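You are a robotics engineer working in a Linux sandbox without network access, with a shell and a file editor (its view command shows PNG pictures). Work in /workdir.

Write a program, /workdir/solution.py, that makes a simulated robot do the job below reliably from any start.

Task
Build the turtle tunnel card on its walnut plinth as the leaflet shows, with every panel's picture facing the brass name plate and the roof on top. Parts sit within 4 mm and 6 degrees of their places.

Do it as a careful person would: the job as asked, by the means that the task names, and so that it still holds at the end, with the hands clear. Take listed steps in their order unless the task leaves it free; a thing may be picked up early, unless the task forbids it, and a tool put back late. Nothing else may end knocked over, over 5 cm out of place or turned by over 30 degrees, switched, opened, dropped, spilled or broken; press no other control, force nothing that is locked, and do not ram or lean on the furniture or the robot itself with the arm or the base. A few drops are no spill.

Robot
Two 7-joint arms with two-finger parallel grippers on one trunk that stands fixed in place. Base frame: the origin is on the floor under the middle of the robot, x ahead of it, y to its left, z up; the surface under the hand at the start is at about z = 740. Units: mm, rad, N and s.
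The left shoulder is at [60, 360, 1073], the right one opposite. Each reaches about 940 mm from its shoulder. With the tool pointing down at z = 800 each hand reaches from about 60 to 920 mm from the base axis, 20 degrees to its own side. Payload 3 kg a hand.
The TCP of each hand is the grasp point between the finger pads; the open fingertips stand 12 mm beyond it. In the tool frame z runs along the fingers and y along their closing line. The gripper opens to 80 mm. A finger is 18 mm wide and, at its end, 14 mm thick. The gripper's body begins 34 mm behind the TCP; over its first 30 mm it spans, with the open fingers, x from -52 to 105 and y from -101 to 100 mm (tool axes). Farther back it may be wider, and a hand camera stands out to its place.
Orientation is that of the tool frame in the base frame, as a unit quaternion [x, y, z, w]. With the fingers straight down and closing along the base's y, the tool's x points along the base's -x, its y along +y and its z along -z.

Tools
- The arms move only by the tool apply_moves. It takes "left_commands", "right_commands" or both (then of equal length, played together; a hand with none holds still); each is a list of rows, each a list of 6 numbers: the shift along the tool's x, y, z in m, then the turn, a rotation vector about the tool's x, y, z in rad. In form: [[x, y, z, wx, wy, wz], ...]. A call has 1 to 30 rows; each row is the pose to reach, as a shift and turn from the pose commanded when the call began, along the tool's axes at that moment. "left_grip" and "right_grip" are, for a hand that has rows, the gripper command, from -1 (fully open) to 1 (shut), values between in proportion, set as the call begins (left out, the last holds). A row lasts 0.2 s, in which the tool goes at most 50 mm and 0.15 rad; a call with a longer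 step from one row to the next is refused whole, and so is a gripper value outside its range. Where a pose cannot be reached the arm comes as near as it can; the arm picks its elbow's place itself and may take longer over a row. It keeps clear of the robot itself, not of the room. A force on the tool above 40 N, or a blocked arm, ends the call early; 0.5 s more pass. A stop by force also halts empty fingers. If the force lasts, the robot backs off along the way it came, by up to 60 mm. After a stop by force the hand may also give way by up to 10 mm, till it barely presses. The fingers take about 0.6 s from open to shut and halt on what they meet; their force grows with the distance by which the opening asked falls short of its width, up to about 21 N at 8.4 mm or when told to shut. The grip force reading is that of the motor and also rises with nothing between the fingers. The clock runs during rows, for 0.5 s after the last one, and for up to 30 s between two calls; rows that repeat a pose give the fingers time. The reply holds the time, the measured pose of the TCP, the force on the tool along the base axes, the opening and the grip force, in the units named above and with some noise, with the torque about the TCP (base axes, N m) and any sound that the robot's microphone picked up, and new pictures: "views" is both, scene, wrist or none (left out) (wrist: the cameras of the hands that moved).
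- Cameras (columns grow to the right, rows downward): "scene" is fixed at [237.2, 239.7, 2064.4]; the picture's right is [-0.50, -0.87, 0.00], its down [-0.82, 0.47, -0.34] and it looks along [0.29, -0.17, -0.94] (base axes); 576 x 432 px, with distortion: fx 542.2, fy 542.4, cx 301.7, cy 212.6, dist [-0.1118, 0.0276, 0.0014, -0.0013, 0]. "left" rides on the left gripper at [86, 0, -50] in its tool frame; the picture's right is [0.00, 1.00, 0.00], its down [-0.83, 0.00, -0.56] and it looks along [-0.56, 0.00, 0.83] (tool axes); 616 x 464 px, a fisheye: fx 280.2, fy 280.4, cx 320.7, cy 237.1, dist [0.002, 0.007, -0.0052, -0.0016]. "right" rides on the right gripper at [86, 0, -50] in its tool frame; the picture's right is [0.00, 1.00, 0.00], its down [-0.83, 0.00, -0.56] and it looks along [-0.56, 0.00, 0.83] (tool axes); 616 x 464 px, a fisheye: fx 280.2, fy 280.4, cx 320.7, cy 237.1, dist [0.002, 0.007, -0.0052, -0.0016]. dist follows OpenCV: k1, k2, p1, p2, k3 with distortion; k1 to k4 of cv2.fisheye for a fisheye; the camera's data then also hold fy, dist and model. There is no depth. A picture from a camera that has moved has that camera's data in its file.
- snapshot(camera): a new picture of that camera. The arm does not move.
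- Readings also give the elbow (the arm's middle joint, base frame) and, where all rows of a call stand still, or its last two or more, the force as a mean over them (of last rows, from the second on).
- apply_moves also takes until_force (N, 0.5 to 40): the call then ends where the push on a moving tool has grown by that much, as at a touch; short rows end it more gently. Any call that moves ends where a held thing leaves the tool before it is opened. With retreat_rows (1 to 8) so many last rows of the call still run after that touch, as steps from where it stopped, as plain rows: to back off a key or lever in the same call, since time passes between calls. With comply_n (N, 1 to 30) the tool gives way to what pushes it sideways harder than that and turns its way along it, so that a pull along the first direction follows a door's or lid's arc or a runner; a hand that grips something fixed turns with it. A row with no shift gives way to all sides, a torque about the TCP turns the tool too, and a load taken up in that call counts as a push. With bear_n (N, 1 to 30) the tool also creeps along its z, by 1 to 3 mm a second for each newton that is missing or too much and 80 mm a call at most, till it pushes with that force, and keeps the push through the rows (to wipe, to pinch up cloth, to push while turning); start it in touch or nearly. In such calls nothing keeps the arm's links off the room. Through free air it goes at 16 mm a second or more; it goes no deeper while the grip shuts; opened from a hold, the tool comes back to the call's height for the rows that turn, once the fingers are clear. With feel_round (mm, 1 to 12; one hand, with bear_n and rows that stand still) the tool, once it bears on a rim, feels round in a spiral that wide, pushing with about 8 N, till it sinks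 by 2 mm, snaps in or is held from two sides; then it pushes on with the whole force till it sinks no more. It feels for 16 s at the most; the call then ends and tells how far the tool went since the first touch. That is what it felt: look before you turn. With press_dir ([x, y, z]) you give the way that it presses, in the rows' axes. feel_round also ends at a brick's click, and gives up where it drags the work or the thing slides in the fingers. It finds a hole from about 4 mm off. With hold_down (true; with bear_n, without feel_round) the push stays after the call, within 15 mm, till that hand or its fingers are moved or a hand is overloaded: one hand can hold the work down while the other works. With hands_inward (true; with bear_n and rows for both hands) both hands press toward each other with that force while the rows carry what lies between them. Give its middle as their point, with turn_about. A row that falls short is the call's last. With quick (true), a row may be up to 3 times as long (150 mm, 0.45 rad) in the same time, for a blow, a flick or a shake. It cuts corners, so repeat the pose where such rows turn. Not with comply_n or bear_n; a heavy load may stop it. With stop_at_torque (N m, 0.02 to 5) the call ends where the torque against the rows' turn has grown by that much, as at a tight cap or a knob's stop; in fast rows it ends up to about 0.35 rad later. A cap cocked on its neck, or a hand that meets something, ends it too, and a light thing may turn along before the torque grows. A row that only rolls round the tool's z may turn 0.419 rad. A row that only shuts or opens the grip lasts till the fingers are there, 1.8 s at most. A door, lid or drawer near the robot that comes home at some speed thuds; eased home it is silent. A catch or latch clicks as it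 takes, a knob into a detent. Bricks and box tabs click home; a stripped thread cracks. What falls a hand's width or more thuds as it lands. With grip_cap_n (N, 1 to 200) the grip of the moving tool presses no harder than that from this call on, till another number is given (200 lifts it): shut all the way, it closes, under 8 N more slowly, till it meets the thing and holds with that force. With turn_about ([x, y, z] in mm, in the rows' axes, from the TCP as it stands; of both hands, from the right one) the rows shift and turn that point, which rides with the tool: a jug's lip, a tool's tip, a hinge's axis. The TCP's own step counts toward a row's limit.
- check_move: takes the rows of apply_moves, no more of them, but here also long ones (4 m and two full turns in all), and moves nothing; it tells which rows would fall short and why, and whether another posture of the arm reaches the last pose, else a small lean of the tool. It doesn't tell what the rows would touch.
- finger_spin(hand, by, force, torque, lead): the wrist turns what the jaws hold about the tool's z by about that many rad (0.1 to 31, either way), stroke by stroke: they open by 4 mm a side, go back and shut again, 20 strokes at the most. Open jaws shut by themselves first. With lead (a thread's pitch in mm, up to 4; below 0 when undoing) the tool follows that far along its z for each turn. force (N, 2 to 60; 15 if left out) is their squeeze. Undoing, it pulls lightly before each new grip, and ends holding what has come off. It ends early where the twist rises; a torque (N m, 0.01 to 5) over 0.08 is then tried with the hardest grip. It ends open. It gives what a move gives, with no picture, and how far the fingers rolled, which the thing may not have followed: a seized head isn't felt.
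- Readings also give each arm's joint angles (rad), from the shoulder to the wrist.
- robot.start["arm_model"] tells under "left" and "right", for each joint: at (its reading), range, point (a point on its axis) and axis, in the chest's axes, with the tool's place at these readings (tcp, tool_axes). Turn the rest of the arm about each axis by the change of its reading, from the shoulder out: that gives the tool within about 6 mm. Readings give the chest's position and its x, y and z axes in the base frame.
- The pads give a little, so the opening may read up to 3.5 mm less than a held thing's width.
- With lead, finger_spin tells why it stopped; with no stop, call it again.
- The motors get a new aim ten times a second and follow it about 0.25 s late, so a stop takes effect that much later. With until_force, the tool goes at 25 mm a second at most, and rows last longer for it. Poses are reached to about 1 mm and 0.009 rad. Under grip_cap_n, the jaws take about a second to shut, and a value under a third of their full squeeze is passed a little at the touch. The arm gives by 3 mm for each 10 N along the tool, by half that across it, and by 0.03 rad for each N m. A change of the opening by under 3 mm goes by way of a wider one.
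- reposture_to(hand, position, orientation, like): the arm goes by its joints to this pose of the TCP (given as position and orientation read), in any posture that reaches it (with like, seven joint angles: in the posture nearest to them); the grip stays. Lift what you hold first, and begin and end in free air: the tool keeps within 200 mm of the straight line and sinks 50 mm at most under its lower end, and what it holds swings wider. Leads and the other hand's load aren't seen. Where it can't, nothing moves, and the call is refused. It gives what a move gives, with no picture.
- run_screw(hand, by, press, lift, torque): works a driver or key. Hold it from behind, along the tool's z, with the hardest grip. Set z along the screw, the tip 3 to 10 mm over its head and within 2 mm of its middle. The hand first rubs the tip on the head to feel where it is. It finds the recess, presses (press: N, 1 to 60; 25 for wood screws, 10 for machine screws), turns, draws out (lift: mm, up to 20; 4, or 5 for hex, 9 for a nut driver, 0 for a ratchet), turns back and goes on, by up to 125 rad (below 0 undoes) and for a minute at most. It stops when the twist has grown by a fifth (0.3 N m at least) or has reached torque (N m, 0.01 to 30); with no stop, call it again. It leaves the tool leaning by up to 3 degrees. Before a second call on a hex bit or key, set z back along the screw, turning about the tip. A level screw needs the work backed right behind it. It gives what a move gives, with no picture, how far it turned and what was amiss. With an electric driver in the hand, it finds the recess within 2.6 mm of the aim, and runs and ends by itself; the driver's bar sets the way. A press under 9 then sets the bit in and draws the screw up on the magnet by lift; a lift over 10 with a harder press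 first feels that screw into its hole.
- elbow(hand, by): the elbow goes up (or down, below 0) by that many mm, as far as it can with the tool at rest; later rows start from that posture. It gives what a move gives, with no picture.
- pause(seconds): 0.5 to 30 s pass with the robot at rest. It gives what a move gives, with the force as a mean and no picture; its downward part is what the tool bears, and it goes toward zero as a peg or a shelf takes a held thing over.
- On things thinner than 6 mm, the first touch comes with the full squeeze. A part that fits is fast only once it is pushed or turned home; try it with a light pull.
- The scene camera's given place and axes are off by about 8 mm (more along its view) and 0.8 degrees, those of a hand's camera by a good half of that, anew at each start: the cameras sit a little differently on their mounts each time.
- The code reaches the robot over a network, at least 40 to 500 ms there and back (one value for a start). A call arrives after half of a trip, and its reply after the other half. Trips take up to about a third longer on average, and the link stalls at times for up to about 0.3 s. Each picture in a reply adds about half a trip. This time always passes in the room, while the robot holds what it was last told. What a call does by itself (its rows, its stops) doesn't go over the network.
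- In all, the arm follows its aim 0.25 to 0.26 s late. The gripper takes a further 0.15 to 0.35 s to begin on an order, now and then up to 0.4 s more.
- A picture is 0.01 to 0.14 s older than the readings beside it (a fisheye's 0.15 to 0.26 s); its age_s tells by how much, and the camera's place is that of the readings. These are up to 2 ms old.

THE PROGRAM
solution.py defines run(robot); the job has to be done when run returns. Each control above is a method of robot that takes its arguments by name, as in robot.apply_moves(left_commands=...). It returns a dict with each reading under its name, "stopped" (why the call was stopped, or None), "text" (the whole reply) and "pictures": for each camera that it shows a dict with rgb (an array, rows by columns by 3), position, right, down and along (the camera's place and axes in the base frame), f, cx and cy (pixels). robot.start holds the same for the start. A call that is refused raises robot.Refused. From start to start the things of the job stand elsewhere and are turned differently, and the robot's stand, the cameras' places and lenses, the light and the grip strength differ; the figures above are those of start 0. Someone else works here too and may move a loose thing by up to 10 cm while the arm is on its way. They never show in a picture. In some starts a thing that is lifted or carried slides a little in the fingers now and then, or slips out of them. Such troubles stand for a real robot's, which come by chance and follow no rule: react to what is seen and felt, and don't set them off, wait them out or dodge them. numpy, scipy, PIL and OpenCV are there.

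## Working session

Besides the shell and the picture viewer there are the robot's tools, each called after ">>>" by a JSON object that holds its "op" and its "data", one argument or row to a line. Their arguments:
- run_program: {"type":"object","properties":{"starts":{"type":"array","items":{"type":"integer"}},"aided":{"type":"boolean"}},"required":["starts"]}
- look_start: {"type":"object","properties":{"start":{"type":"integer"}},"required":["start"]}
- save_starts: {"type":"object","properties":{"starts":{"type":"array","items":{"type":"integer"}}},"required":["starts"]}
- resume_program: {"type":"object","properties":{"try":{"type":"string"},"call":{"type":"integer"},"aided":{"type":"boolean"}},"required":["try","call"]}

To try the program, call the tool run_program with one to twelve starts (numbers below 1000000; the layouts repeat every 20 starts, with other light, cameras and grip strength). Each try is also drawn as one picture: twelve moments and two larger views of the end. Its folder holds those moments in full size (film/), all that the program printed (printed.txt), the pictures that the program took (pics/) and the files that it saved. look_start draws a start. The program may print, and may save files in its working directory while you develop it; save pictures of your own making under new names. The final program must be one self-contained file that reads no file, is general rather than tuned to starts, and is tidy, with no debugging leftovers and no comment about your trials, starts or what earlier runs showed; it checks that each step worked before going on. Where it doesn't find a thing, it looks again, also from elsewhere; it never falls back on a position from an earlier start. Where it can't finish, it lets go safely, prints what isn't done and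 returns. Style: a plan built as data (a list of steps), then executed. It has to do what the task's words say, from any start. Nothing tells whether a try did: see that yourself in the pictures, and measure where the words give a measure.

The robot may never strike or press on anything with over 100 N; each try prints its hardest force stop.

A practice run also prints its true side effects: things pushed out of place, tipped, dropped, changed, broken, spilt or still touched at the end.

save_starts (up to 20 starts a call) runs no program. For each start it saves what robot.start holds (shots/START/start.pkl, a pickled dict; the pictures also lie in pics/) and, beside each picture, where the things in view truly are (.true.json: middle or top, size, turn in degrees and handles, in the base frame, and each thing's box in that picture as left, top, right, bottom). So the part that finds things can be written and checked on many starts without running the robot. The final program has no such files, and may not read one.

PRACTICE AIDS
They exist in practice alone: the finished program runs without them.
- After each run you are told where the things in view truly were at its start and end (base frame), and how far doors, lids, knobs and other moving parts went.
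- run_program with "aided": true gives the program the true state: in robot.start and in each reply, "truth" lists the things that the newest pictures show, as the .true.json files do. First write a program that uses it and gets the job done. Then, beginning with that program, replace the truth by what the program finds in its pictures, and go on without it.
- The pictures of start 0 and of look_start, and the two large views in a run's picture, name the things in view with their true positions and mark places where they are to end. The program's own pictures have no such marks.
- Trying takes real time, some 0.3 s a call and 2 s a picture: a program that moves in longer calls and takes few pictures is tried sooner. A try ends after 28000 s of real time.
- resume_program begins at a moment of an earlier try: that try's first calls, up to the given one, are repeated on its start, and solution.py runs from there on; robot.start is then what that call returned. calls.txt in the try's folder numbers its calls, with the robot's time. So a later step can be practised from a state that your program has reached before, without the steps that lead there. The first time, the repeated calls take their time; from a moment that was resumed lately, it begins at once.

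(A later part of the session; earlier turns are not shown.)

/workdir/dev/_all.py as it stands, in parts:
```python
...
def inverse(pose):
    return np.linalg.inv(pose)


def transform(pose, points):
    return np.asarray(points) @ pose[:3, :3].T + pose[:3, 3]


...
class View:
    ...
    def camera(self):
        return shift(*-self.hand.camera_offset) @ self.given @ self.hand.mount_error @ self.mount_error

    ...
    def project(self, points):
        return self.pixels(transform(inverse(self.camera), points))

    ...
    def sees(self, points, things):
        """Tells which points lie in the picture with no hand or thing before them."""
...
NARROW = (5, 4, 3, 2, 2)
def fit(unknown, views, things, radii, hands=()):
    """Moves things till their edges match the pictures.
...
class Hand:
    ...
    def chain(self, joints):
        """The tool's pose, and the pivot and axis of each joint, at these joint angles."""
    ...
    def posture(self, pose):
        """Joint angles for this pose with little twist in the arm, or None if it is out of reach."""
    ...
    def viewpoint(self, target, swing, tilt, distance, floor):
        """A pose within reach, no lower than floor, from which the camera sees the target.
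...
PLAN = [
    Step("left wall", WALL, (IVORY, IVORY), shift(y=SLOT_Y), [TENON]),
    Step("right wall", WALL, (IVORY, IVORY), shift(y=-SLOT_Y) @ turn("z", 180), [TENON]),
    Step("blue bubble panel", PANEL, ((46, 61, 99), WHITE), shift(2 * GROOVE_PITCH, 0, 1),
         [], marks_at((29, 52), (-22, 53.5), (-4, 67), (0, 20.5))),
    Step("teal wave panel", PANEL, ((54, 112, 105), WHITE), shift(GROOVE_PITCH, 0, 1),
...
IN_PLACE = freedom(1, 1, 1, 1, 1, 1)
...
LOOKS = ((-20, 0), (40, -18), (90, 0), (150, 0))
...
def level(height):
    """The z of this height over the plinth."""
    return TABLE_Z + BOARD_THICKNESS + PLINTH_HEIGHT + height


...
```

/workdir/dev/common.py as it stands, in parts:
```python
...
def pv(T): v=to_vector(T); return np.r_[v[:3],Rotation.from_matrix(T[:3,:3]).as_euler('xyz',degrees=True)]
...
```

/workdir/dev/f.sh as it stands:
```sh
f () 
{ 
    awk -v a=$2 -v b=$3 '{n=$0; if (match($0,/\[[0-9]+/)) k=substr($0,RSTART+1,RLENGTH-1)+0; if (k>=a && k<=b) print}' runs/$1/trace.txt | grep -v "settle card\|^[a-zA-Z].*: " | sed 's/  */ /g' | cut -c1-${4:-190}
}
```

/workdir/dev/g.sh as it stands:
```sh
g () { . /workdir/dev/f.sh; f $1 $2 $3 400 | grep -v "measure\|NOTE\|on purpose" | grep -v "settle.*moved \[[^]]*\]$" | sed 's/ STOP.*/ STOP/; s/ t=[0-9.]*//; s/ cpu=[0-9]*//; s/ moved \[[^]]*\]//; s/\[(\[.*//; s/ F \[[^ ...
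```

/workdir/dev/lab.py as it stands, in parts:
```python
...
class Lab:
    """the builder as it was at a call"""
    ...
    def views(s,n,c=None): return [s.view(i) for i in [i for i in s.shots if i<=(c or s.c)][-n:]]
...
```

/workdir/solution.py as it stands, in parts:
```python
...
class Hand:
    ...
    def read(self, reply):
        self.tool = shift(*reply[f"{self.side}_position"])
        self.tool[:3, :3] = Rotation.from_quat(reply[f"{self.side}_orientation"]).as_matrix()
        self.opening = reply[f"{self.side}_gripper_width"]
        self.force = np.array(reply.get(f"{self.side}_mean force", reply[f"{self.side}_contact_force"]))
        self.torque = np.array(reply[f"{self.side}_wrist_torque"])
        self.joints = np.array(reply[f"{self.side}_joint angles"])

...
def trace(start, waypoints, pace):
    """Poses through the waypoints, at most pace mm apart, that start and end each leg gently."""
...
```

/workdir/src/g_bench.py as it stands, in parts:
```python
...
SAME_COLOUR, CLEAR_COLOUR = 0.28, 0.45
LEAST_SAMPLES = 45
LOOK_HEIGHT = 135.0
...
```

```bash
cd /workdir; sed -i 's/^LEAST_SAMPLES = 45/LEAST_SAMPLES = 40/' src/g_bench.py; { cat src/*.py dev/rec.py dev/inject.py; echo "SEED=1; RANGE=(-0.55,0.42); WHICH=lambda r:['blue','teal','green','pink','cream','roof']"; } > solution.py; python -c "import solution"; python - <<'E'
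import re,glob,collections,numpy as np
T=collections.defaultdict(list);F=collections.defaultdict(list)
for f in glob.glob('runs/0[3-6]*/trace.txt'):
    ls=open(f).read().split('\n')
    for i,l in enumerate(ls):
        m=re.match(r' *\[(\d+)\] measure (\w+).*?\[(.*?)\] sup (\S+) .* col (\S+)',l)
        if not m: continue
        z=float(m[3].split()[2])
        if z>(86 if m[2]=='roof' else 6): continue
        (F if 'settle card' in ls[i-1] else T)[m[2]].append((float(m[4]),float(m[5])))
for k in T: a=np.array(T[k]); print(k,len(a),'true min',a.min(0),'med',np.median(a,0),'| after trouble',sorted(F[k],key=lambda x:-x[1])[:4],sorted(F[k])[-2:])
E
```

```text
left 21 true min [0.81 0.53] med [0.95 0.58] | after trouble [] []
right 21 true min [0.8  0.51] med [0.89 0.6 ] | after trouble [] []
blue 10 true min [0.86 0.69] med [0.875 0.745] | after trouble [(0.24, 0.01), (0.17, 0.0), (0.23, 0.0), (0.26, 0.0)] [(0.31, 0.0), (0.31, 0.0)]
teal 10 true min [0.8  0.39] med [0.87  0.685] | after trouble [(0.13, 0.04), (0.14, 0.04), (0.18, 0.04), (0.16, 0.04)] [(0.28, 0.0), (0.37, 0.0)]
green 9 true min [0.8  0.71] med [0.84 0.77] | after trouble [(0.34, 0.07), (0.35, 0.06), (0.35, 0.05), (0.37, 0.05)] [(0.47, 0.03), (0.49, 0.03)]
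pink 9 true min [0.37 0.68] med [0.83 0.76] | after trouble [(0.87, 0.78), (0.41, 0.11), (0.4, 0.11), (0.46, 0.11)] [(0.72, 0.03), (0.87, 0.78)]
roof 13 true min [0.7  0.58] med [0.75 0.66] | after trouble [(0.13, 0.21), (0.14, 0.19), (0.1, 0.19), (0.14, 0.18)] [(0.14, 0.18), (0.14, 0.19)]
cream 6 true min [0.62 0.56] med [0.8   0.815] | after trouble [(0.44, 0.35), (0.31, 0.34), (0.36, 0.34), (0.39, 0.33)] [(0.74, 0.09), (0.74, 0.14)]
```

>>> {"op": "run_program", "data": {
  "starts": [30,31,32,33],
  "aided": true
}}

```text
start 30: the program ran to its end; ended at 999 s after 587 calls; force stops 0; side effects: none; picture: runs/068_start30/film.png
truly, at the start (base frame, mm): grooved side wall middle [672.0, 154.0, 805.0], turned -90.0 degrees; grooved side wall middle [672.0, -94.0, 805.0], turned 90.0 degrees; cream window panel middle [720.0, -202.0, 791.0], turned -90.0 degrees; pink coral panel middle [539.0, 262.0, 791.0], turned -90.0 degrees; green turtle panel middle [720.0, 262.0, 791.0], turned -90.0 degrees; teal wave panel middle [650.0, -202.0, 791.0], turned -90.0 degrees; blue bubble panel middle [630.0, 262.0, 791.0], turned -90.0 degrees; walnut roof middle [519.0, -245.0, 764.0], turned 38.0 degrees; walnut plinth middle [629.0, 30.0, 763.0], turned -90.0 degrees; tunnel card board middle [627.0, 30.0, 752.0], turned -90.0 degrees
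truly, at the end (base frame, mm): grooved side wall middle [638.0, 86.0, 813.0], turned -89.0 degrees; grooved side wall middle [641.0, -28.0, 813.0], turned 91.0 degrees; cream window panel middle [604.0, 27.0, 815.0], turned -89.0 degrees; pink coral panel middle [621.0, 29.0, 815.0], turned -89.0 degrees; green turtle panel middle [640.0, 30.0, 815.0], turned -89.0 degrees; teal wave panel middle [658.0, 30.0, 815.0], turned -89.0 degrees; walnut roof middle [639.0, 29.0, 870.0], turned 91.0 degrees
SAY drop blue  u=-0.13 [117] [([632.0, 265.0, 791.0], -90.0, 0)]
SAY drop teal  u=-0.21 [188] [([613.0, -200.0, 762.0], -90.0, 94)]
SAY drop green u=0.17 [276] [([670.0, 240.0, 759.0], -89.0, 80)]
SAY drop pink  u=-0.42 [370] [([544.0, 261.0, 791.0], -90.0, 3)]
SAY drop cream u=-0.46 [439] [([675.0, -203.0, 764.0], -90.0, 90)]
SAY drop roof u=-0.44 [532] [([518.0, -245.0, 764.0], 39.0, 0)]

start 31: the program ran to its end; ended at 1016 s after 572 calls; force stops 0; side effects: none; picture: runs/068_start31/film.png
truly, at the start (base frame, mm): grooved side wall middle [672.0, 154.0, 805.0], turned -90.0 degrees; grooved side wall middle [672.0, -94.0, 805.0], turned 90.0 degrees; cream window panel middle [719.0, -202.0, 791.0], turned -90.0 degrees; pink coral panel middle [540.0, 262.0, 791.0], turned -90.0 degrees; green turtle panel middle [720.0, 262.0, 791.0], turned -90.0 degrees; teal wave panel middle [650.0, -202.0, 791.0], turned -90.0 degrees; blue bubble panel middle [630.0, 262.0, 791.0], turned -90.0 degrees; walnut roof middle [527.0, -217.0, 764.0], turned -14.0 degrees; walnut plinth middle [629.0, 30.0, 763.0], turned -90.0 degrees; tunnel card board middle [627.0, 30.0, 752.0], turned -90.0 degrees
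truly, at the end (base frame, mm): grooved side wall middle [639.0, 86.0, 813.0], turned -89.0 degrees; grooved side wall middle [641.0, -27.0, 813.0], turned 91.0 degrees; cream window panel middle [604.0, 28.0, 815.0], turned -89.0 degrees; pink coral panel middle [622.0, 31.0, 815.0], turned -89.0 degrees; green turtle panel middle [640.0, 30.0, 815.0], turned -89.0 degrees; teal wave panel middle [658.0, 30.0, 815.0], turned -89.0 degrees; walnut roof middle [641.0, 29.0, 870.0], turned -89.0 degrees
SAY drop blue  u=-0.08 [107] [([632.0, 263.0, 791.0], -90.0, 0)]
SAY drop teal  u=0.17 [177] [([606.0, -177.0, 762.0], -90.0, 94)]
SAY drop green u=0.00 [266] [([723.0, 262.0, 791.0], -90.0, 1)]
SAY drop pink  u=0.38 [330] [([525.0, 192.0, 760.0], -93.0, 90)]
[371] TROUBLE refused reposture_to left it found no way there; nothing moved
[372] TROUBLE refused reposture_to left it found no way there; nothing moved
SAY drop cream u=0.03 [421] [([670.0, -184.0, 761.0], -89.0, 79)]
SAY drop roof u=0.21 [515] [([539.0, -193.0, 764.0], -20.0, 0)]

start 32: the program ran to its end; ended at 1013 s after 625 calls; force stops 0; side effects: none; picture: runs/068_start32/film.png
truly, at the start (base frame, mm): grooved side wall middle [672.0, 154.0, 805.0], turned -90.0 degrees; grooved side wall middle [672.0, -94.0, 805.0], turned 90.0 degrees; cream window panel middle [720.0, -202.0, 791.0], turned -90.0 degrees; pink coral panel middle [539.0, 262.0, 791.0], turned -90.0 degrees; green turtle panel middle [720.0, 262.0, 791.0], turned -90.0 degrees; teal wave panel middle [650.0, -202.0, 791.0], turned -90.0 degrees; blue bubble panel middle [630.0, 262.0, 791.0], turned -90.0 degrees; walnut roof middle [483.0, -250.0, 762.0], turned 18.0 degrees; walnut plinth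 middle [629.0, 30.0, 763.0], turned -90.0 degrees; tunnel card board middle [627.0, 30.0, 752.0], turned -90.0 degrees; tunnel card leaflet middle [892.0, 30.0, 873.0], turned -90.0 degrees
truly, at the end (base frame, mm): grooved side wall middle [641.0, 86.0, 813.0], turned -89.0 degrees; grooved side wall middle [642.0, -27.0, 813.0], turned 91.0 degrees; cream window panel middle [605.0, 30.0, 815.0], turned -89.0 degrees; pink coral panel middle [623.0, 28.0, 815.0], turned -89.0 degrees; green turtle panel middle [641.0, 30.0, 815.0], turned -89.0 degrees; teal wave panel middle [659.0, 29.0, 815.0], turned -89.0 degrees; blue bubble panel middle [678.0, 30.0, 815.0], turned -89.0 degrees; walnut roof middle [407.0, -191.0, 753.0], turned 10.0 degrees
SAY drop blue  u=0.24 [112] [([677.0, 219.0, 765.0], -92.0, 90)]
SAY drop teal  u=0.27 [245] [([605.0, -164.0, 758.0], -90.0, 99)]
SAY drop green u=0.20 [332] [([669.0, 231.0, 759.0], -90.0, 80)]
SAY drop pink  u=-0.43 [426] [([543.0, 261.0, 791.0], -90.0, 2)]
SAY drop cream u=0.14 [496] [([674.0, -193.0, 764.0], -92.0, 90)]
[582] TROUBLE the part is not where it was
[603] TROUBLE the right hand cannot get to where it would look from
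[622] TROUBLE the right hand cannot get to where it would look from
[625] TROUBLE the roof could not be placed

start 33: the program ran to its end; ended at 1195 s after 687 calls; force stops 2, the hardest at 40 N; side effects: none; picture: runs/068_start33/film.png
truly, at the start (base frame, mm): grooved side wall middle [672.0, 254.0, 805.0], turned -90.0 degrees; grooved side wall middle [672.0, 6.0, 805.0], turned 90.0 degrees; cream window panel middle [720.0, -102.0, 791.0], turned -90.0 degrees; pink coral panel middle [539.0, 362.0, 791.0], turned -90.0 degrees; green turtle panel middle [720.0, 362.0, 791.0], turned -90.0 degrees; teal wave panel middle [650.0, -102.0, 791.0], turned -90.0 degrees; blue bubble panel middle [630.0, 362.0, 791.0], turned -90.0 degrees; walnut roof middle [464.0, 61.0, 761.0], turned 121.0 degrees; walnut plinth middle [629.0, 130.0, 763.0], turned -90.0 degrees; tunnel card board middle [627.0, 130.0, 752.0], turned -90.0 degrees
truly, at the end (base frame, mm): grooved side wall middle [637.0, 186.0, 813.0], turned -90.0 degrees; grooved side wall middle [637.0, 74.0, 813.0], turned 90.0 degrees; cream window panel middle [440.0, -102.0, 741.0], turned 86.0 degrees; pink coral panel middle [618.0, 130.0, 815.0], turned -90.0 degrees; green turtle panel middle [637.0, 130.0, 815.0], turned -90.0 degrees; teal wave panel middle [609.0, -74.0, 758.0], turned -88.0 degrees; blue bubble panel middle [673.0, 131.0, 815.0], turned -90.0 degrees; walnut roof middle [464.0, 61.0, 761.0], turned 121.0 degrees
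SAY drop blue  u=0.03 [104] [([590.0, 347.0, 758.0], -90.0, 99)]
SAY drop teal  u=0.02 [227] [([606.0, -90.0, 758.0], -90.0, 99)]
[263] TROUBLE a move was stopped: stopped in row 10 (right hand): the held thing left the 
[298] TROUBLE a move was stopped: stopped in row 13 (right hand): the held thing left the 
[304] TROUBLE the teal wave panel could not be placed
SAY drop green u=-0.43 [319] [([675.0, 360.0, 764.0], -90.0, 90)]
[386] TROUBLE the other hand cannot take the part over
[393] TROUBLE a move was stopped: stopped in row 7 (left hand): the force on the tool pass
[506] TROUBLE a move was stopped: stopped in row 1 (left hand): the held thing left the to
SAY drop cream u=0.17 [571] [([673.0, -94.0, 762.0], -91.0, 77)]
[592] TROUBLE no finger gets at the part
[635] TROUBLE refused reposture_to right it found no way there; nothing moved
[643] TROUBLE refused reposture_to right it found no way there; nothing moved
[644] TROUBLE the right hand fell short of its aim
[645] TROUBLE the right hand fell short of its aim
[647] TROUBLE the right hand fell short of its aim
[647] TROUBLE no grip gets at the part
[665] TROUBLE no grip gets at the part
[682] TROUBLE no grip gets at the part
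[685] TROUBLE the roof could not be placed
```

```bash
cd /workdir; . dev/g.sh; g 068_start32 570 630; echo; g 068_start33 225 700
```

```text
== roof [572] right [ 0. 0. 20.5 180. 0. 90. ] 26
 [582] settle roof [-159.16 -277.38 -28.68 -7.29 -0.55 105.92] sup 0.10 col 0.13 c [ 481.05 -248.96 747.65] 
 [582] TROUBLE the part is not where it was
 [603] plausible True [210, 214, 214, 214]
== roof [603] right [ 0. 0. 20.5 180. 0. 90. ] 26
 [603] TROUBLE the right hand cannot get to where it would look from
 [622] plausible True [214, 210, 214, 214]
== roof [622] right [ 0. 0. 20.5 180. 0. 90. ] 26
 [622] TROUBLE the right hand cannot get to where it would look from
 [625] TROUBLE the roof could not be placed

 [226] right at [647.1 -94.2 957.9] w 0.0 
SAY drop teal u=0.02 [227] 
 [248] settle teal wave [ 7.64 -220.19 -10.7 178.47 -80.84 -178.67] sup 0.98 col 0.80 c [605.78 -90.16 756.44] 
 [248] plausible True [96, 96, 96, 96]
 [248] orient teal [] [0.81 0.17] turned [0. 0. 0.]
== teal wave panel [248] right [ 3.95 46. 45.36 0. -80.85 0. ] 8
 [256] settle teal wave [ 8.18 -220.27 -10.49 179.89 -80.98 179.99] sup 0.97 col 0.80 c [606.3 -90.3 756.74] 
 [258] right at [599.9 -44.1 763.3] w 26.2 STOP
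 [259] right at [600. -44. 763.3] w 14.5 
 [263] right at [600.2 -43.9 878.4] w 0.5 STOP
 [283] settle teal wave [ 15.53 -204.49 -8.88 -177.37 -80.02 179.12] sup 0.98 col 0.85 c [613.8 -75.5 757.7] 
 [283] plausible True [96, 96, 96, 96]
 [283] orient teal [] [0.83 0.17] turned [-0. 0. 0.]
== teal wave panel [283] right [ 3.94 -46. 45.31 0. -80.04 0. ] 8
 [291] settle teal wave [ 15.54 -204.61 -8.68 -178.07 -79.86 179.75] sup 0.97 col 0.85 c [613.83 -75.57 757.79] 
 [293] right at [ 609.9 -121.1 763.6] w 26.3 STOP
 [294] right at [ 609.8 -120.9 763.6] w 17.6 
 [298] right at [ 608.8 -121. 914.1] w 0.2 STOP
 [304] TROUBLE the teal wave panel could not be placed
== green turtle panel [304] left [ 0. 0. 75.5 180. 0. 90. ] 22
 [313] left at [717.4 362.4 826.8] w 24.3 
 [314] left at [717.6 362.4 826.9] w 1.7 
 [318] left at [715.3 359.9 913.1] w 0.0 
SAY drop green u=-0.43 [319] 
 [340] settle green turt [ 79.23 227.96 -10.25 63.73 -89.34 -63.38] sup 0.98 col 0.96 c [675.57 358.66 763.47] 
 [340] plausible True [96, 96, 96, 96]
 [340] orient green [] [0.48 0.25] turned [0. 0. 0.]
== green turtle panel [340] left [ 4. 48.5 41.02 180. -89.7 180. ] 8
 [347] settle green turt [ 79.32 228.23 -10.31 71.55 -89.63 -71.09] sup 0.98 col 0.96 c [675.66 358.85 763.28] 
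 [349] left at [673. 407.1 767.5] w 21.0 
 [350] left at [673. 407.1 767.6] w 12.3 
 [362] settle green turt [-28.42 -0.81 188.61 2. 9.21 87.16] sup 0.48 col 0.26 c [ 610.07 136.33 1001.58] 
 [370] settle green turt [-27.97 42.3 223.07 -0.82 -43.71 91.8 ] sup 0.46 col 0.23 c [ 609.09 145.47 1025.5 ] 
 [378] settle green turt [-39.18 -12.77 184.05 7.3 14.79 76.78] sup 0.57 col 0.23 c [604.88 126.73 995.93] 
 [386] settle green turt [-29.09 -0.97 188.97 2.76 9.79 87.17] sup 0.48 col 0.25 c [ 609.95 136.54 1001.85] 
 [386] TROUBLE the other hand cannot take the part over
 [393] left at [683.5 407.7 873.7] w 1.2 STOP
 [413] settle green turt [ 190.08 153.23 9.11 -179.91 -65.9 179.98] sup 0.56 col 0.34 c [789.01 283.97 766.27] 
 [413] settle green turt [185.06 133.02 -7.11 -32.21 -71.16 -6.58] sup 0.34 col 0.34 c [791.11 288.66 777.3 ] 
 [413] settle green turt [ 196.09 154.58 -9.94 177.66 -78.52 -177.46] sup 0.58 col 0.38 c [792.32 285.28 755.6 ] 
 [413] settle green turt [ 187.94 149.74 36.43 -172.65 -68.96 145.72] sup 0.35 col 0.39 c [789.85 297.16 795.67] 
 [413] settle green turt [118.48 191.05 92.06 9.35 -53.81 73.42] sup 0.45 col 0.41 c [751.07 289.28 888.86] 
 [413] settle green turt [ 155.26 124.86 89.78 32.49 -86.81 -118.84] sup 0.41 col 0.41 c [788.1 295.52 865.14] 
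 [421] settle green turt [-79.54 229.83 -27.65 161.63 -89.06 108.48] sup 0.87 col 0.35 c [555.33 399.62 745.26] 
 [421] settle green turt [ 85.42 277.94 28.65 80.55 -0.02 -89.06] sup 0.95 col 0.55 c [680.89 407.62 808.72] 
 [421] plausible True [96, 71, 96, 96]
 [421] orient green [] [0.41 0.35] turned [-0. 0. 0.]
 [423] left at [656.2 408.5 897.2] w 0.0 
 [424] left at [656.3 408.2 885.4] w 0.0 STOP
 [425] left at [656. 418.1 884.6] w 0.0 
 [441] settle green turt [ 78.92 338.62 -26.26 -93.26 -82.62 89.92] sup 0.99 col 0.98 c [674.03 471.15 746.96] 
 [441] plausible True [96, 94, 94, 96]
 [441] orient green [] [0.46 0.5 ] turned [-0. 0. -0.]
== green turtle panel [441] left [ 3.9 32.37 70.5 90. -0. -77.37] 8
 [448] settle green turt [ 79.3 338.46 -26.4 -92.25 -82.67 88.9 ] sup 0.99 col 0.98 c [674.41 471.01 746.91] 
 [450] left at [646.1 507.5 754.8] w 27.2 STOP
 [451] left at [646.1 507.5 754.8] w 18.1 
 [464] settle green turt [-51.12 -4.18 163.11 0.02 -1.85 59.32] sup 0.93 col 0.72 c [584.98 124.49 976.61] 
 [464] orient green [] [0.27 0.02] turned [-0. 0. -0.]
 [467] right at [ 594.4 117.6 1012.1] w 24.2 
 [468] right at [ 594.3 117.6 1012.1] w 1.4 
 [485] right at [637.1 117.7 925.2] w 1.4 
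 [486] right at [637. 118.2 854.9] w 1.4 
 [487] right at [637.4 118. 848.4] w 1.4 
== pink coral panel [492] left [ 0. 0. 75.5 180. 0. 90. ] 22
 [503] left at [533.1 362.3 825.6] w 23.8 
 [504] left at [533.3 362.3 825.7] w 1.9 
 [506] left at [529.2 362.3 850.5] w 0.0 STOP
 [527] plausible True [96, 96, 96, 96]
== pink coral panel [527] left [ 0. 0. 75.5 180. 0. 90. ] 22
 [536] left at [548.2 361.4 824.5] w 24.0 
 [537] left at [547.4 361.7 824.8] w 1.8 
 [546] left at [617.7 128.7 924.5] w 1.8 
 [547] left at [618.5 129.8 855.6] w 1.8 
 [548] left at [617.6 129.2 848.9] w 1.8 STOP
== cream window panel [553] right [ 0. 0. 75.5 180. -8. -90. ] 22
 [565] right at [ 715.8 -102.9 825.1] w 23.9 
 [566] right at [ 715.3 -102.9 825.1] w 1.8 
 [570] right at [675.3 -27.5 957.7] w 0.0 
SAY drop cream u=0.17 [571] 
 [592] settle cream wind [ 12.63 -204.77 -9.74 -179.65 -80. -179.5 ] sup 0.95 col 0.76 c [610.48 -75.4 756.82] 
 [592] plausible True [84, 0, 96, 96]
 [592] orient cream [2.16 0. 2.63 1.35] [0.31 0.28] turned [180. 0. 0.]
 [592] TROUBLE no finger gets at the part
 [609] settle cream wind [ 76.02 -224.29 -22.12 -2.16 -76.95 1.35] sup 0.98 col 0.81 c [674.3 -93.68 760.4 ] 
 [609] plausible True [96, 40, 96, 94]
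 [609] orient cream [0.5 0.78 1.5 3.65] [0.35 0.36] turned [ 0. 0. -0.]
== cream window panel [609] right [ 3.97 45. 40.02 0. 83.05 -180. ] 8
 [617] settle cream wind [ 75.75 -224.34 -22.28 -2.24 -76.84 1.39] sup 0.96 col 0.82 c [674.06 -93.7 760.32] 
 [619] right at [674.8 -48.2 765.8] w 28.6 STOP
 [620] right at [674.8 -48.2 765.8] w 19.3 
 [633] settle cream wind [-119.92 -33.8 194.6 -0.08 -15.89 -78.81] sup 0.91 col 0.62 c [ 514.67 106.46 1006.6 ] 
 [633] orient cream [-0.05 -0.13] [0.29 0.28] turned [-180. 0. -180.]
 [635] TROUBLE refused reposture_to right it found no way there; nothing moved
 [641] settle cream wind [-39.75 6.64 192.97 -0.05 0.05 119.88] sup 0.89 col 0.60 c [ 596.77 136.42 1006.48] 
 [641] orient cream [-0.61 -0.36] [0.53 0.48] turned [-180. 0. -180.]
 [643] TROUBLE refused reposture_to right it found no way there; nothing moved
 [644] TROUBLE the right hand fell short of its aim
 [645] TROUBLE the right hand fell short of its aim
 [647] TROUBLE the right hand fell short of its aim
 [647] TROUBLE no grip gets at the part
 [665] plausible True [214, 210, 214, 214]
 [665] TROUBLE no grip gets at the part
 [682] plausible True [214, 210, 214, 214]
 [682] TROUBLE no grip gets at the part
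 [685] TROUBLE the roof could not be placed
```

View /workdir/runs/068_start33/film.png

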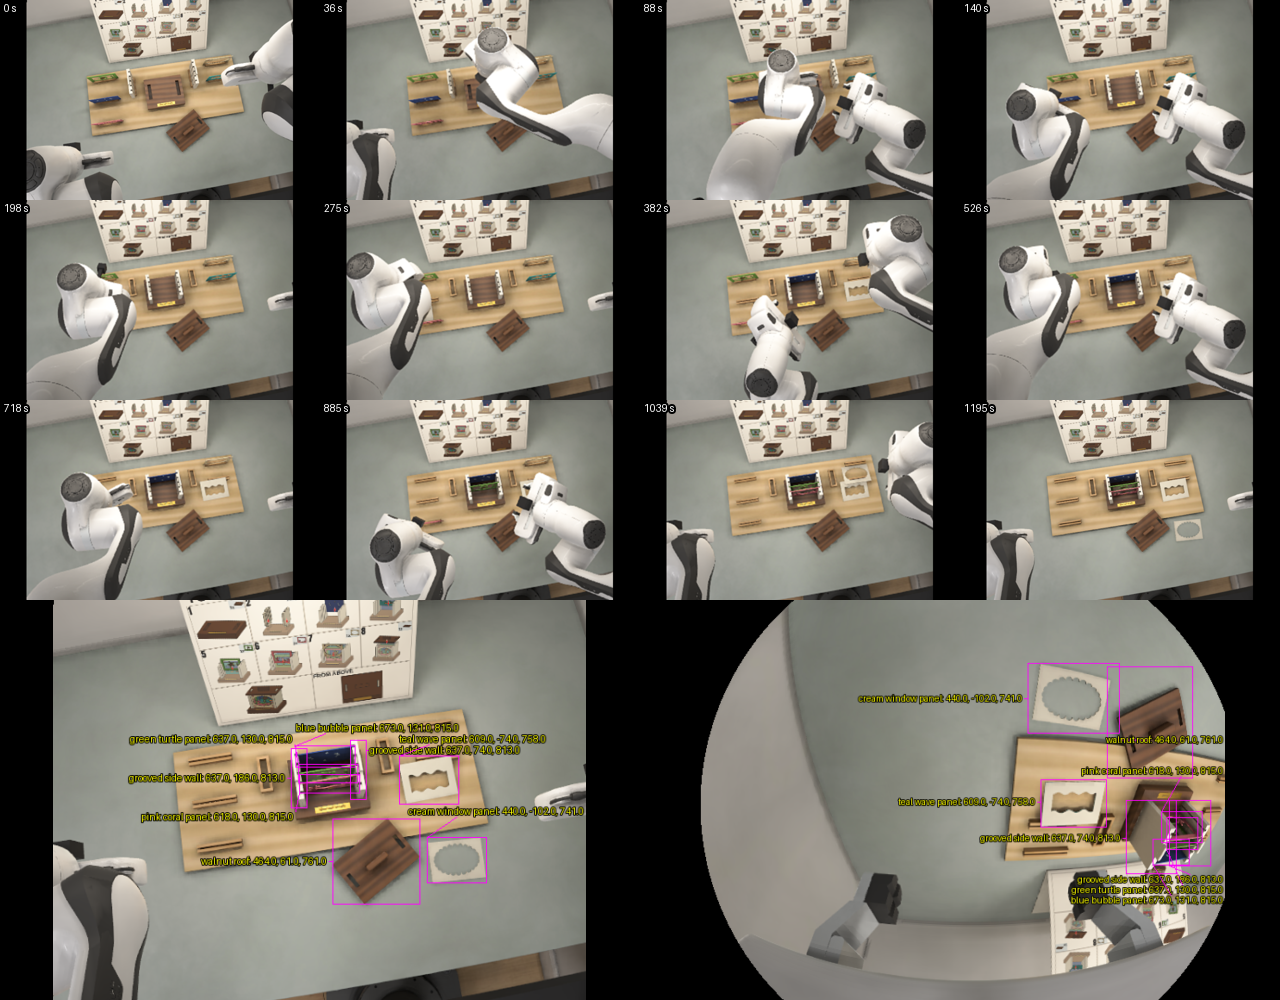

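```bash
cd /workdir/dev; grep -h "orient cream" ../runs/068*/trace.txt; timeout 200 python lab.py 068_start33 360p 362p 633 631 639 641
```

```text
   [462] orient cream [2.44 3.44 2.45 2.47] [0.43 0.22] turned [-0.  0. -0.]
   [487] orient cream [1.18 2.48] [0.6  0.34] turned [-0.  0.  0.]
   [444] orient cream [1.7  2.77 2.   2.85] [0.49 0.24] turned [-0.  0. -0.]
   [468] orient cream [1.32 2.57] [0.74 0.39] turned [0. 0. 0.]
   [520] orient cream [1.6  3.51 3.21 3.17] [0.38 0.18] turned [0. 0. 0.]
   [545] orient cream [1.23 2.5 ] [0.63 0.36] turned [-0.  0. -0.]
   [592] orient cream [2.16 0.   2.63 1.35] [0.31 0.28] turned [180.   0.   0.]
   [609] orient cream [0.5  0.78 1.5  3.65] [0.35 0.36] turned [ 0.  0. -0.]
   [633] orient cream [-0.05 -0.13] [0.29 0.28] turned [-180.    0. -180.]
   [641] orient cream [-0.61 -0.36] [0.53 0.48] turned [-180.    0. -180.]
```

View /tmp/m.png

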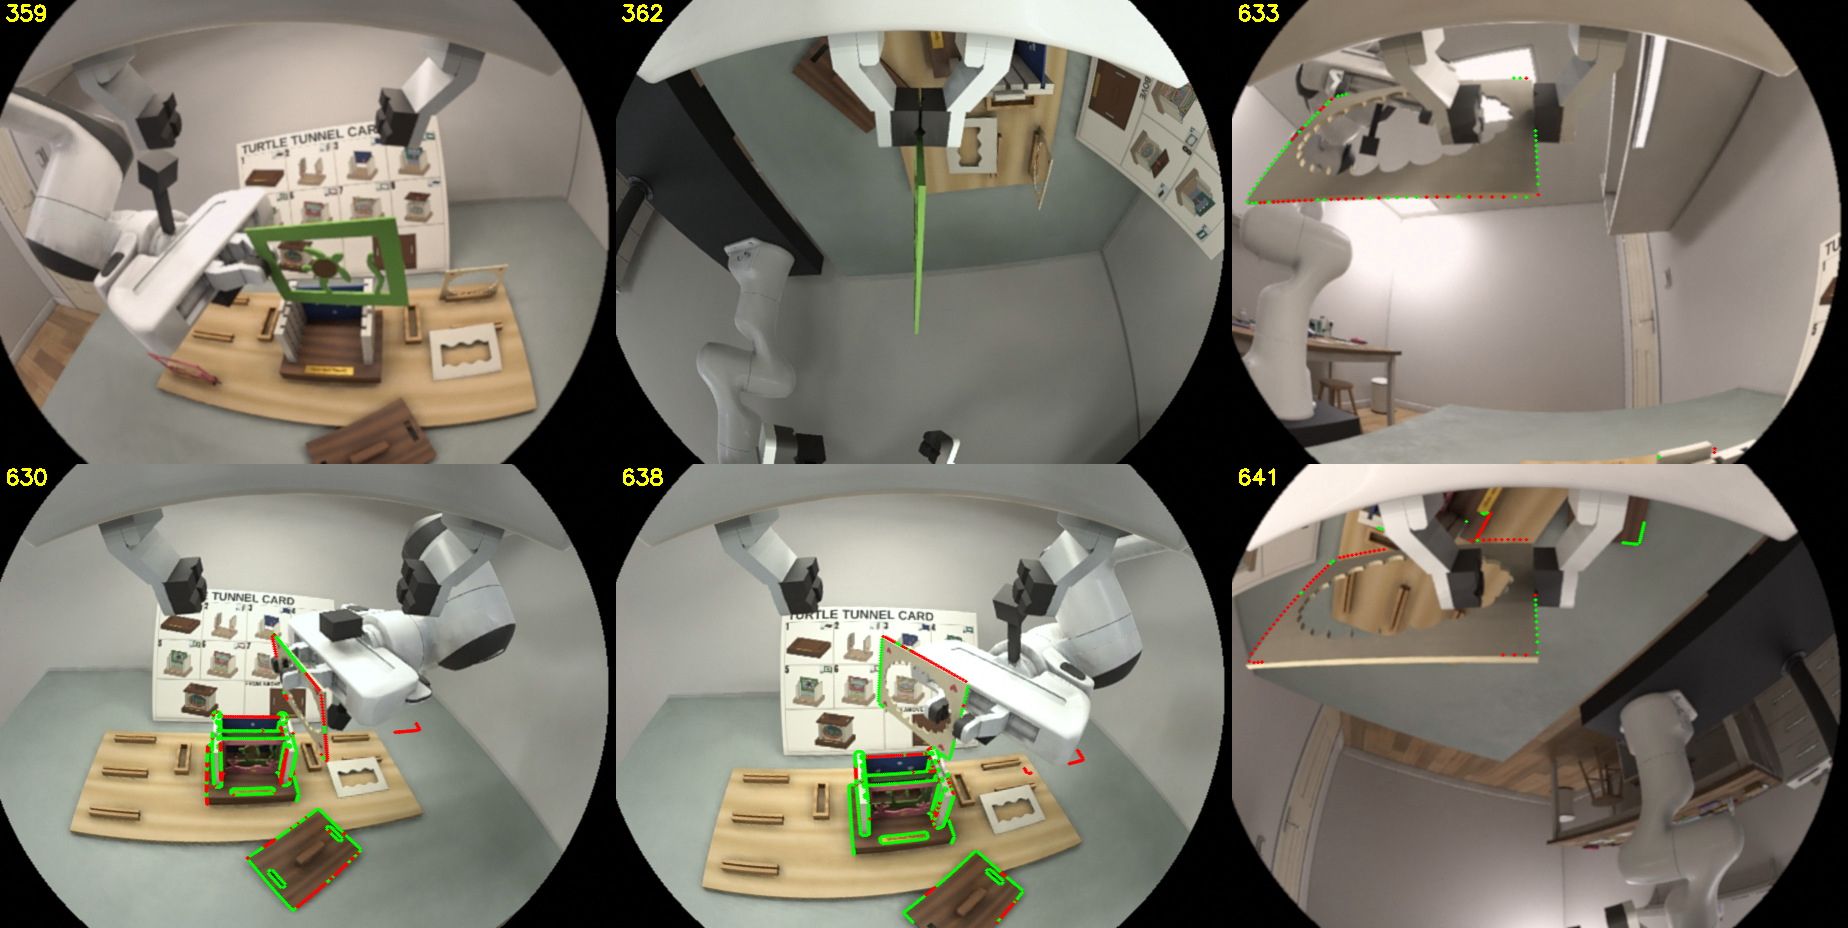

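```bash
cd /workdir/dev; cat > t62.py <<'E'
from lab import *
step=PLAN[6]
for d,c,n in (('068_start30',462,4),('068_start30',487,3),('068_start31',468,3),('068_start32',545,3),('068_start33',609,4),('068_start33',633,3),('068_start33',641,3)):
    L=Lab(d,c); part=L.b.parts[step]; print(d,c)
    for v in L.views(n):
        if n==3: fit({part:IN_PLACE},[v],L.b.things,NARROW)
        sight=transform(inverse(part.pose),v.camera[:3,3])-(0,0,40); f=sight[0]/np.linalg.norm(sight)
        H=np.array(step.hearts); P=H*(1,51/43.5,1)
        def red(P):
            s=transform(part.pose,P); px=np.rint(v.project(s)).astype(int).clip(0,(615,463)); t=np.log(v.image[px[:,1],px[:,0]]+4); return t[:,0]-t[:,1],v.sees(s,[])
        a,sa=red(H); b,sb=red(P); print('  facing %.2f'%f,(a-b)[sa&sb],b[sa&sb])
L=Lab('068_start32',602); h=L.b.hands[1]; print(h.least_y,h.limits)
for x in (480,440,407,380,350,320):
  out=[]
  for sw,ti,di in ((35,10,200),(35,0,200),(35,-10,200))+tuple((a,b,240) for a,b in LOOKS):
    try: out.append(h.viewpoint(np.array([x,-191,743.]),sw,ti,di,level(135))[:2,3].round())
    except Trouble: out.append('X')
  print(x,*out)
h.can_reach=lambda p:True; p=h.viewpoint(np.array([407,-191,743.]),35,10,200,level(135)); j=h.posture(p); print(pv(p),j,h.chain(j)[1])
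E
timeout 300 python t62.py
```

```text
068_start30 462
  facing 0.91 [-0. -0. -0. -0.] [0.07 0.06 0.07 0.07]
  facing 0.96 [-0.   -0.   -0.02 -0.  ] [0.06 0.07 0.08 0.07]
  facing 0.84 [-0.01 -0.01 -0.   -0.01] [0.06 0.07 0.07 0.07]
  facing 0.79 [ 0.01  0.01 -0.01  0.01] [0.05 0.06 0.07 0.06]
068_start30 487
  facing -0.63 [0.48 0.35 0.68 0.49] [0.11 0.13 0.08 0.08]
  facing -0.81 [0.6  0.53 0.69 0.58] [0.08 0.08 0.08 0.09]
  facing 0.53 [ 0.   -0.02 -0.   -0.  ] [0.08 0.11 0.09 0.1 ]
068_start31 468
  facing -0.66 [0.42 0.39 0.67 0.51] [0.09 0.1  0.08 0.07]
  facing -0.82 [0.62 0.55 0.69 0.63] [0.05 0.07 0.06 0.07]
  facing 0.50 [ 0.   -0.01 -0.    0.01] [0.06 0.08 0.06 0.07]
068_start32 545
  facing -0.64 [0.36 0.25 0.58 0.48] [0.14 0.18 0.13 0.12]
  facing -0.81 [0.55 0.39 0.59 0.49] [0.12 0.14 0.14 0.13]
  facing 0.46 [ 0.  0.  0. -0.] [0.02 0.02 0.02 0.02]
068_start33 609
  facing 0.56 [-0.   -0.01 -0.   -0.  ] [0.07 0.08 0.09 0.09]
  facing 0.80 [ 0.   -0.01 -0.01  0.  ] [0.08 0.09 0.1  0.08]
  facing 0.77 [ 0.  0.  0. -0.] [0.07 0.08 0.09 0.09]
  facing 0.98 [-0.   -0.   -0.    0.01] [0.08 0.08 0.09 0.09]
068_start33 633
  facing 0.26 [0.09 0.03 0.26 0.32] [0.1  0.21 0.04 0.03]
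  facing 0.49 [0.31 0.35 0.44 0.67] [0.1  0.07 0.04 0.05]
  facing -0.43 [-0.01 -0.   -0.01 -0.01] [0.09 0.08 0.12 0.1 ]
068_start33 641
  facing -0.60 [0.43 0.52 0.25 0.36] [0.04 0.03 0.07 0.08]
  facing -0.77 [0.54 0.61 0.46 0.59] [0.05 0.03 0.03 0.05]
  facing 0.42 [ 0.   -0.01 -0.02  0.01] [0.11 0.11 0.12 0.1 ]
-474.70126313058597 [[-2.86  2.86]
 [-1.73  1.73]
 [-2.86  2.86]
 [ 0.1   3.04]
 [-2.86  2.86]
 [-0.58  3.12]
 [-3.65  2.08]]
480 [ 440. -213.] [ 458. -206.] [ 477. -199.] [ 434. -174.] [ 488. -206.] [ 480. -240.] [ 522. -215.]
440 [ 400. -214.] [ 418. -206.] [ 437. -198.] [ 394. -174.] [ 447. -204.] [ 440. -240.] [ 482. -215.]
407 X [ 385. -206.] [ 404. -197.] [ 361. -174.] [ 414. -203.] [ 407. -240.] [ 449. -215.]
380 X [ 358. -206.] [ 377. -197.] [ 334. -174.] [ 386. -201.] [ 380. -240.] [ 422. -215.]
350 X X [ 346. -196.] X [ 355. -199.] X [ 392. -215.]
320 X X [ 316. -195.] X [ 324. -197.] X [ 362. -215.]
[ 367.62 -214.54  909.   -178.3     9.86 -144.85] [ 1.25 -0.57 -1.05  2.94 -0.99  0.55  0.5 ] [[  60.14 -359.98 1072.9 ]
 [  60.14 -359.98 1072.9 ]
 [   6.64 -521.39 1339.21]
 [  85.45 -511.07 1361.3 ]
 [ 297.94 -307.55 1101.11]
 [ 297.94 -307.55 1101.11]
 [ 352.99 -221.3  1007.71]]
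```

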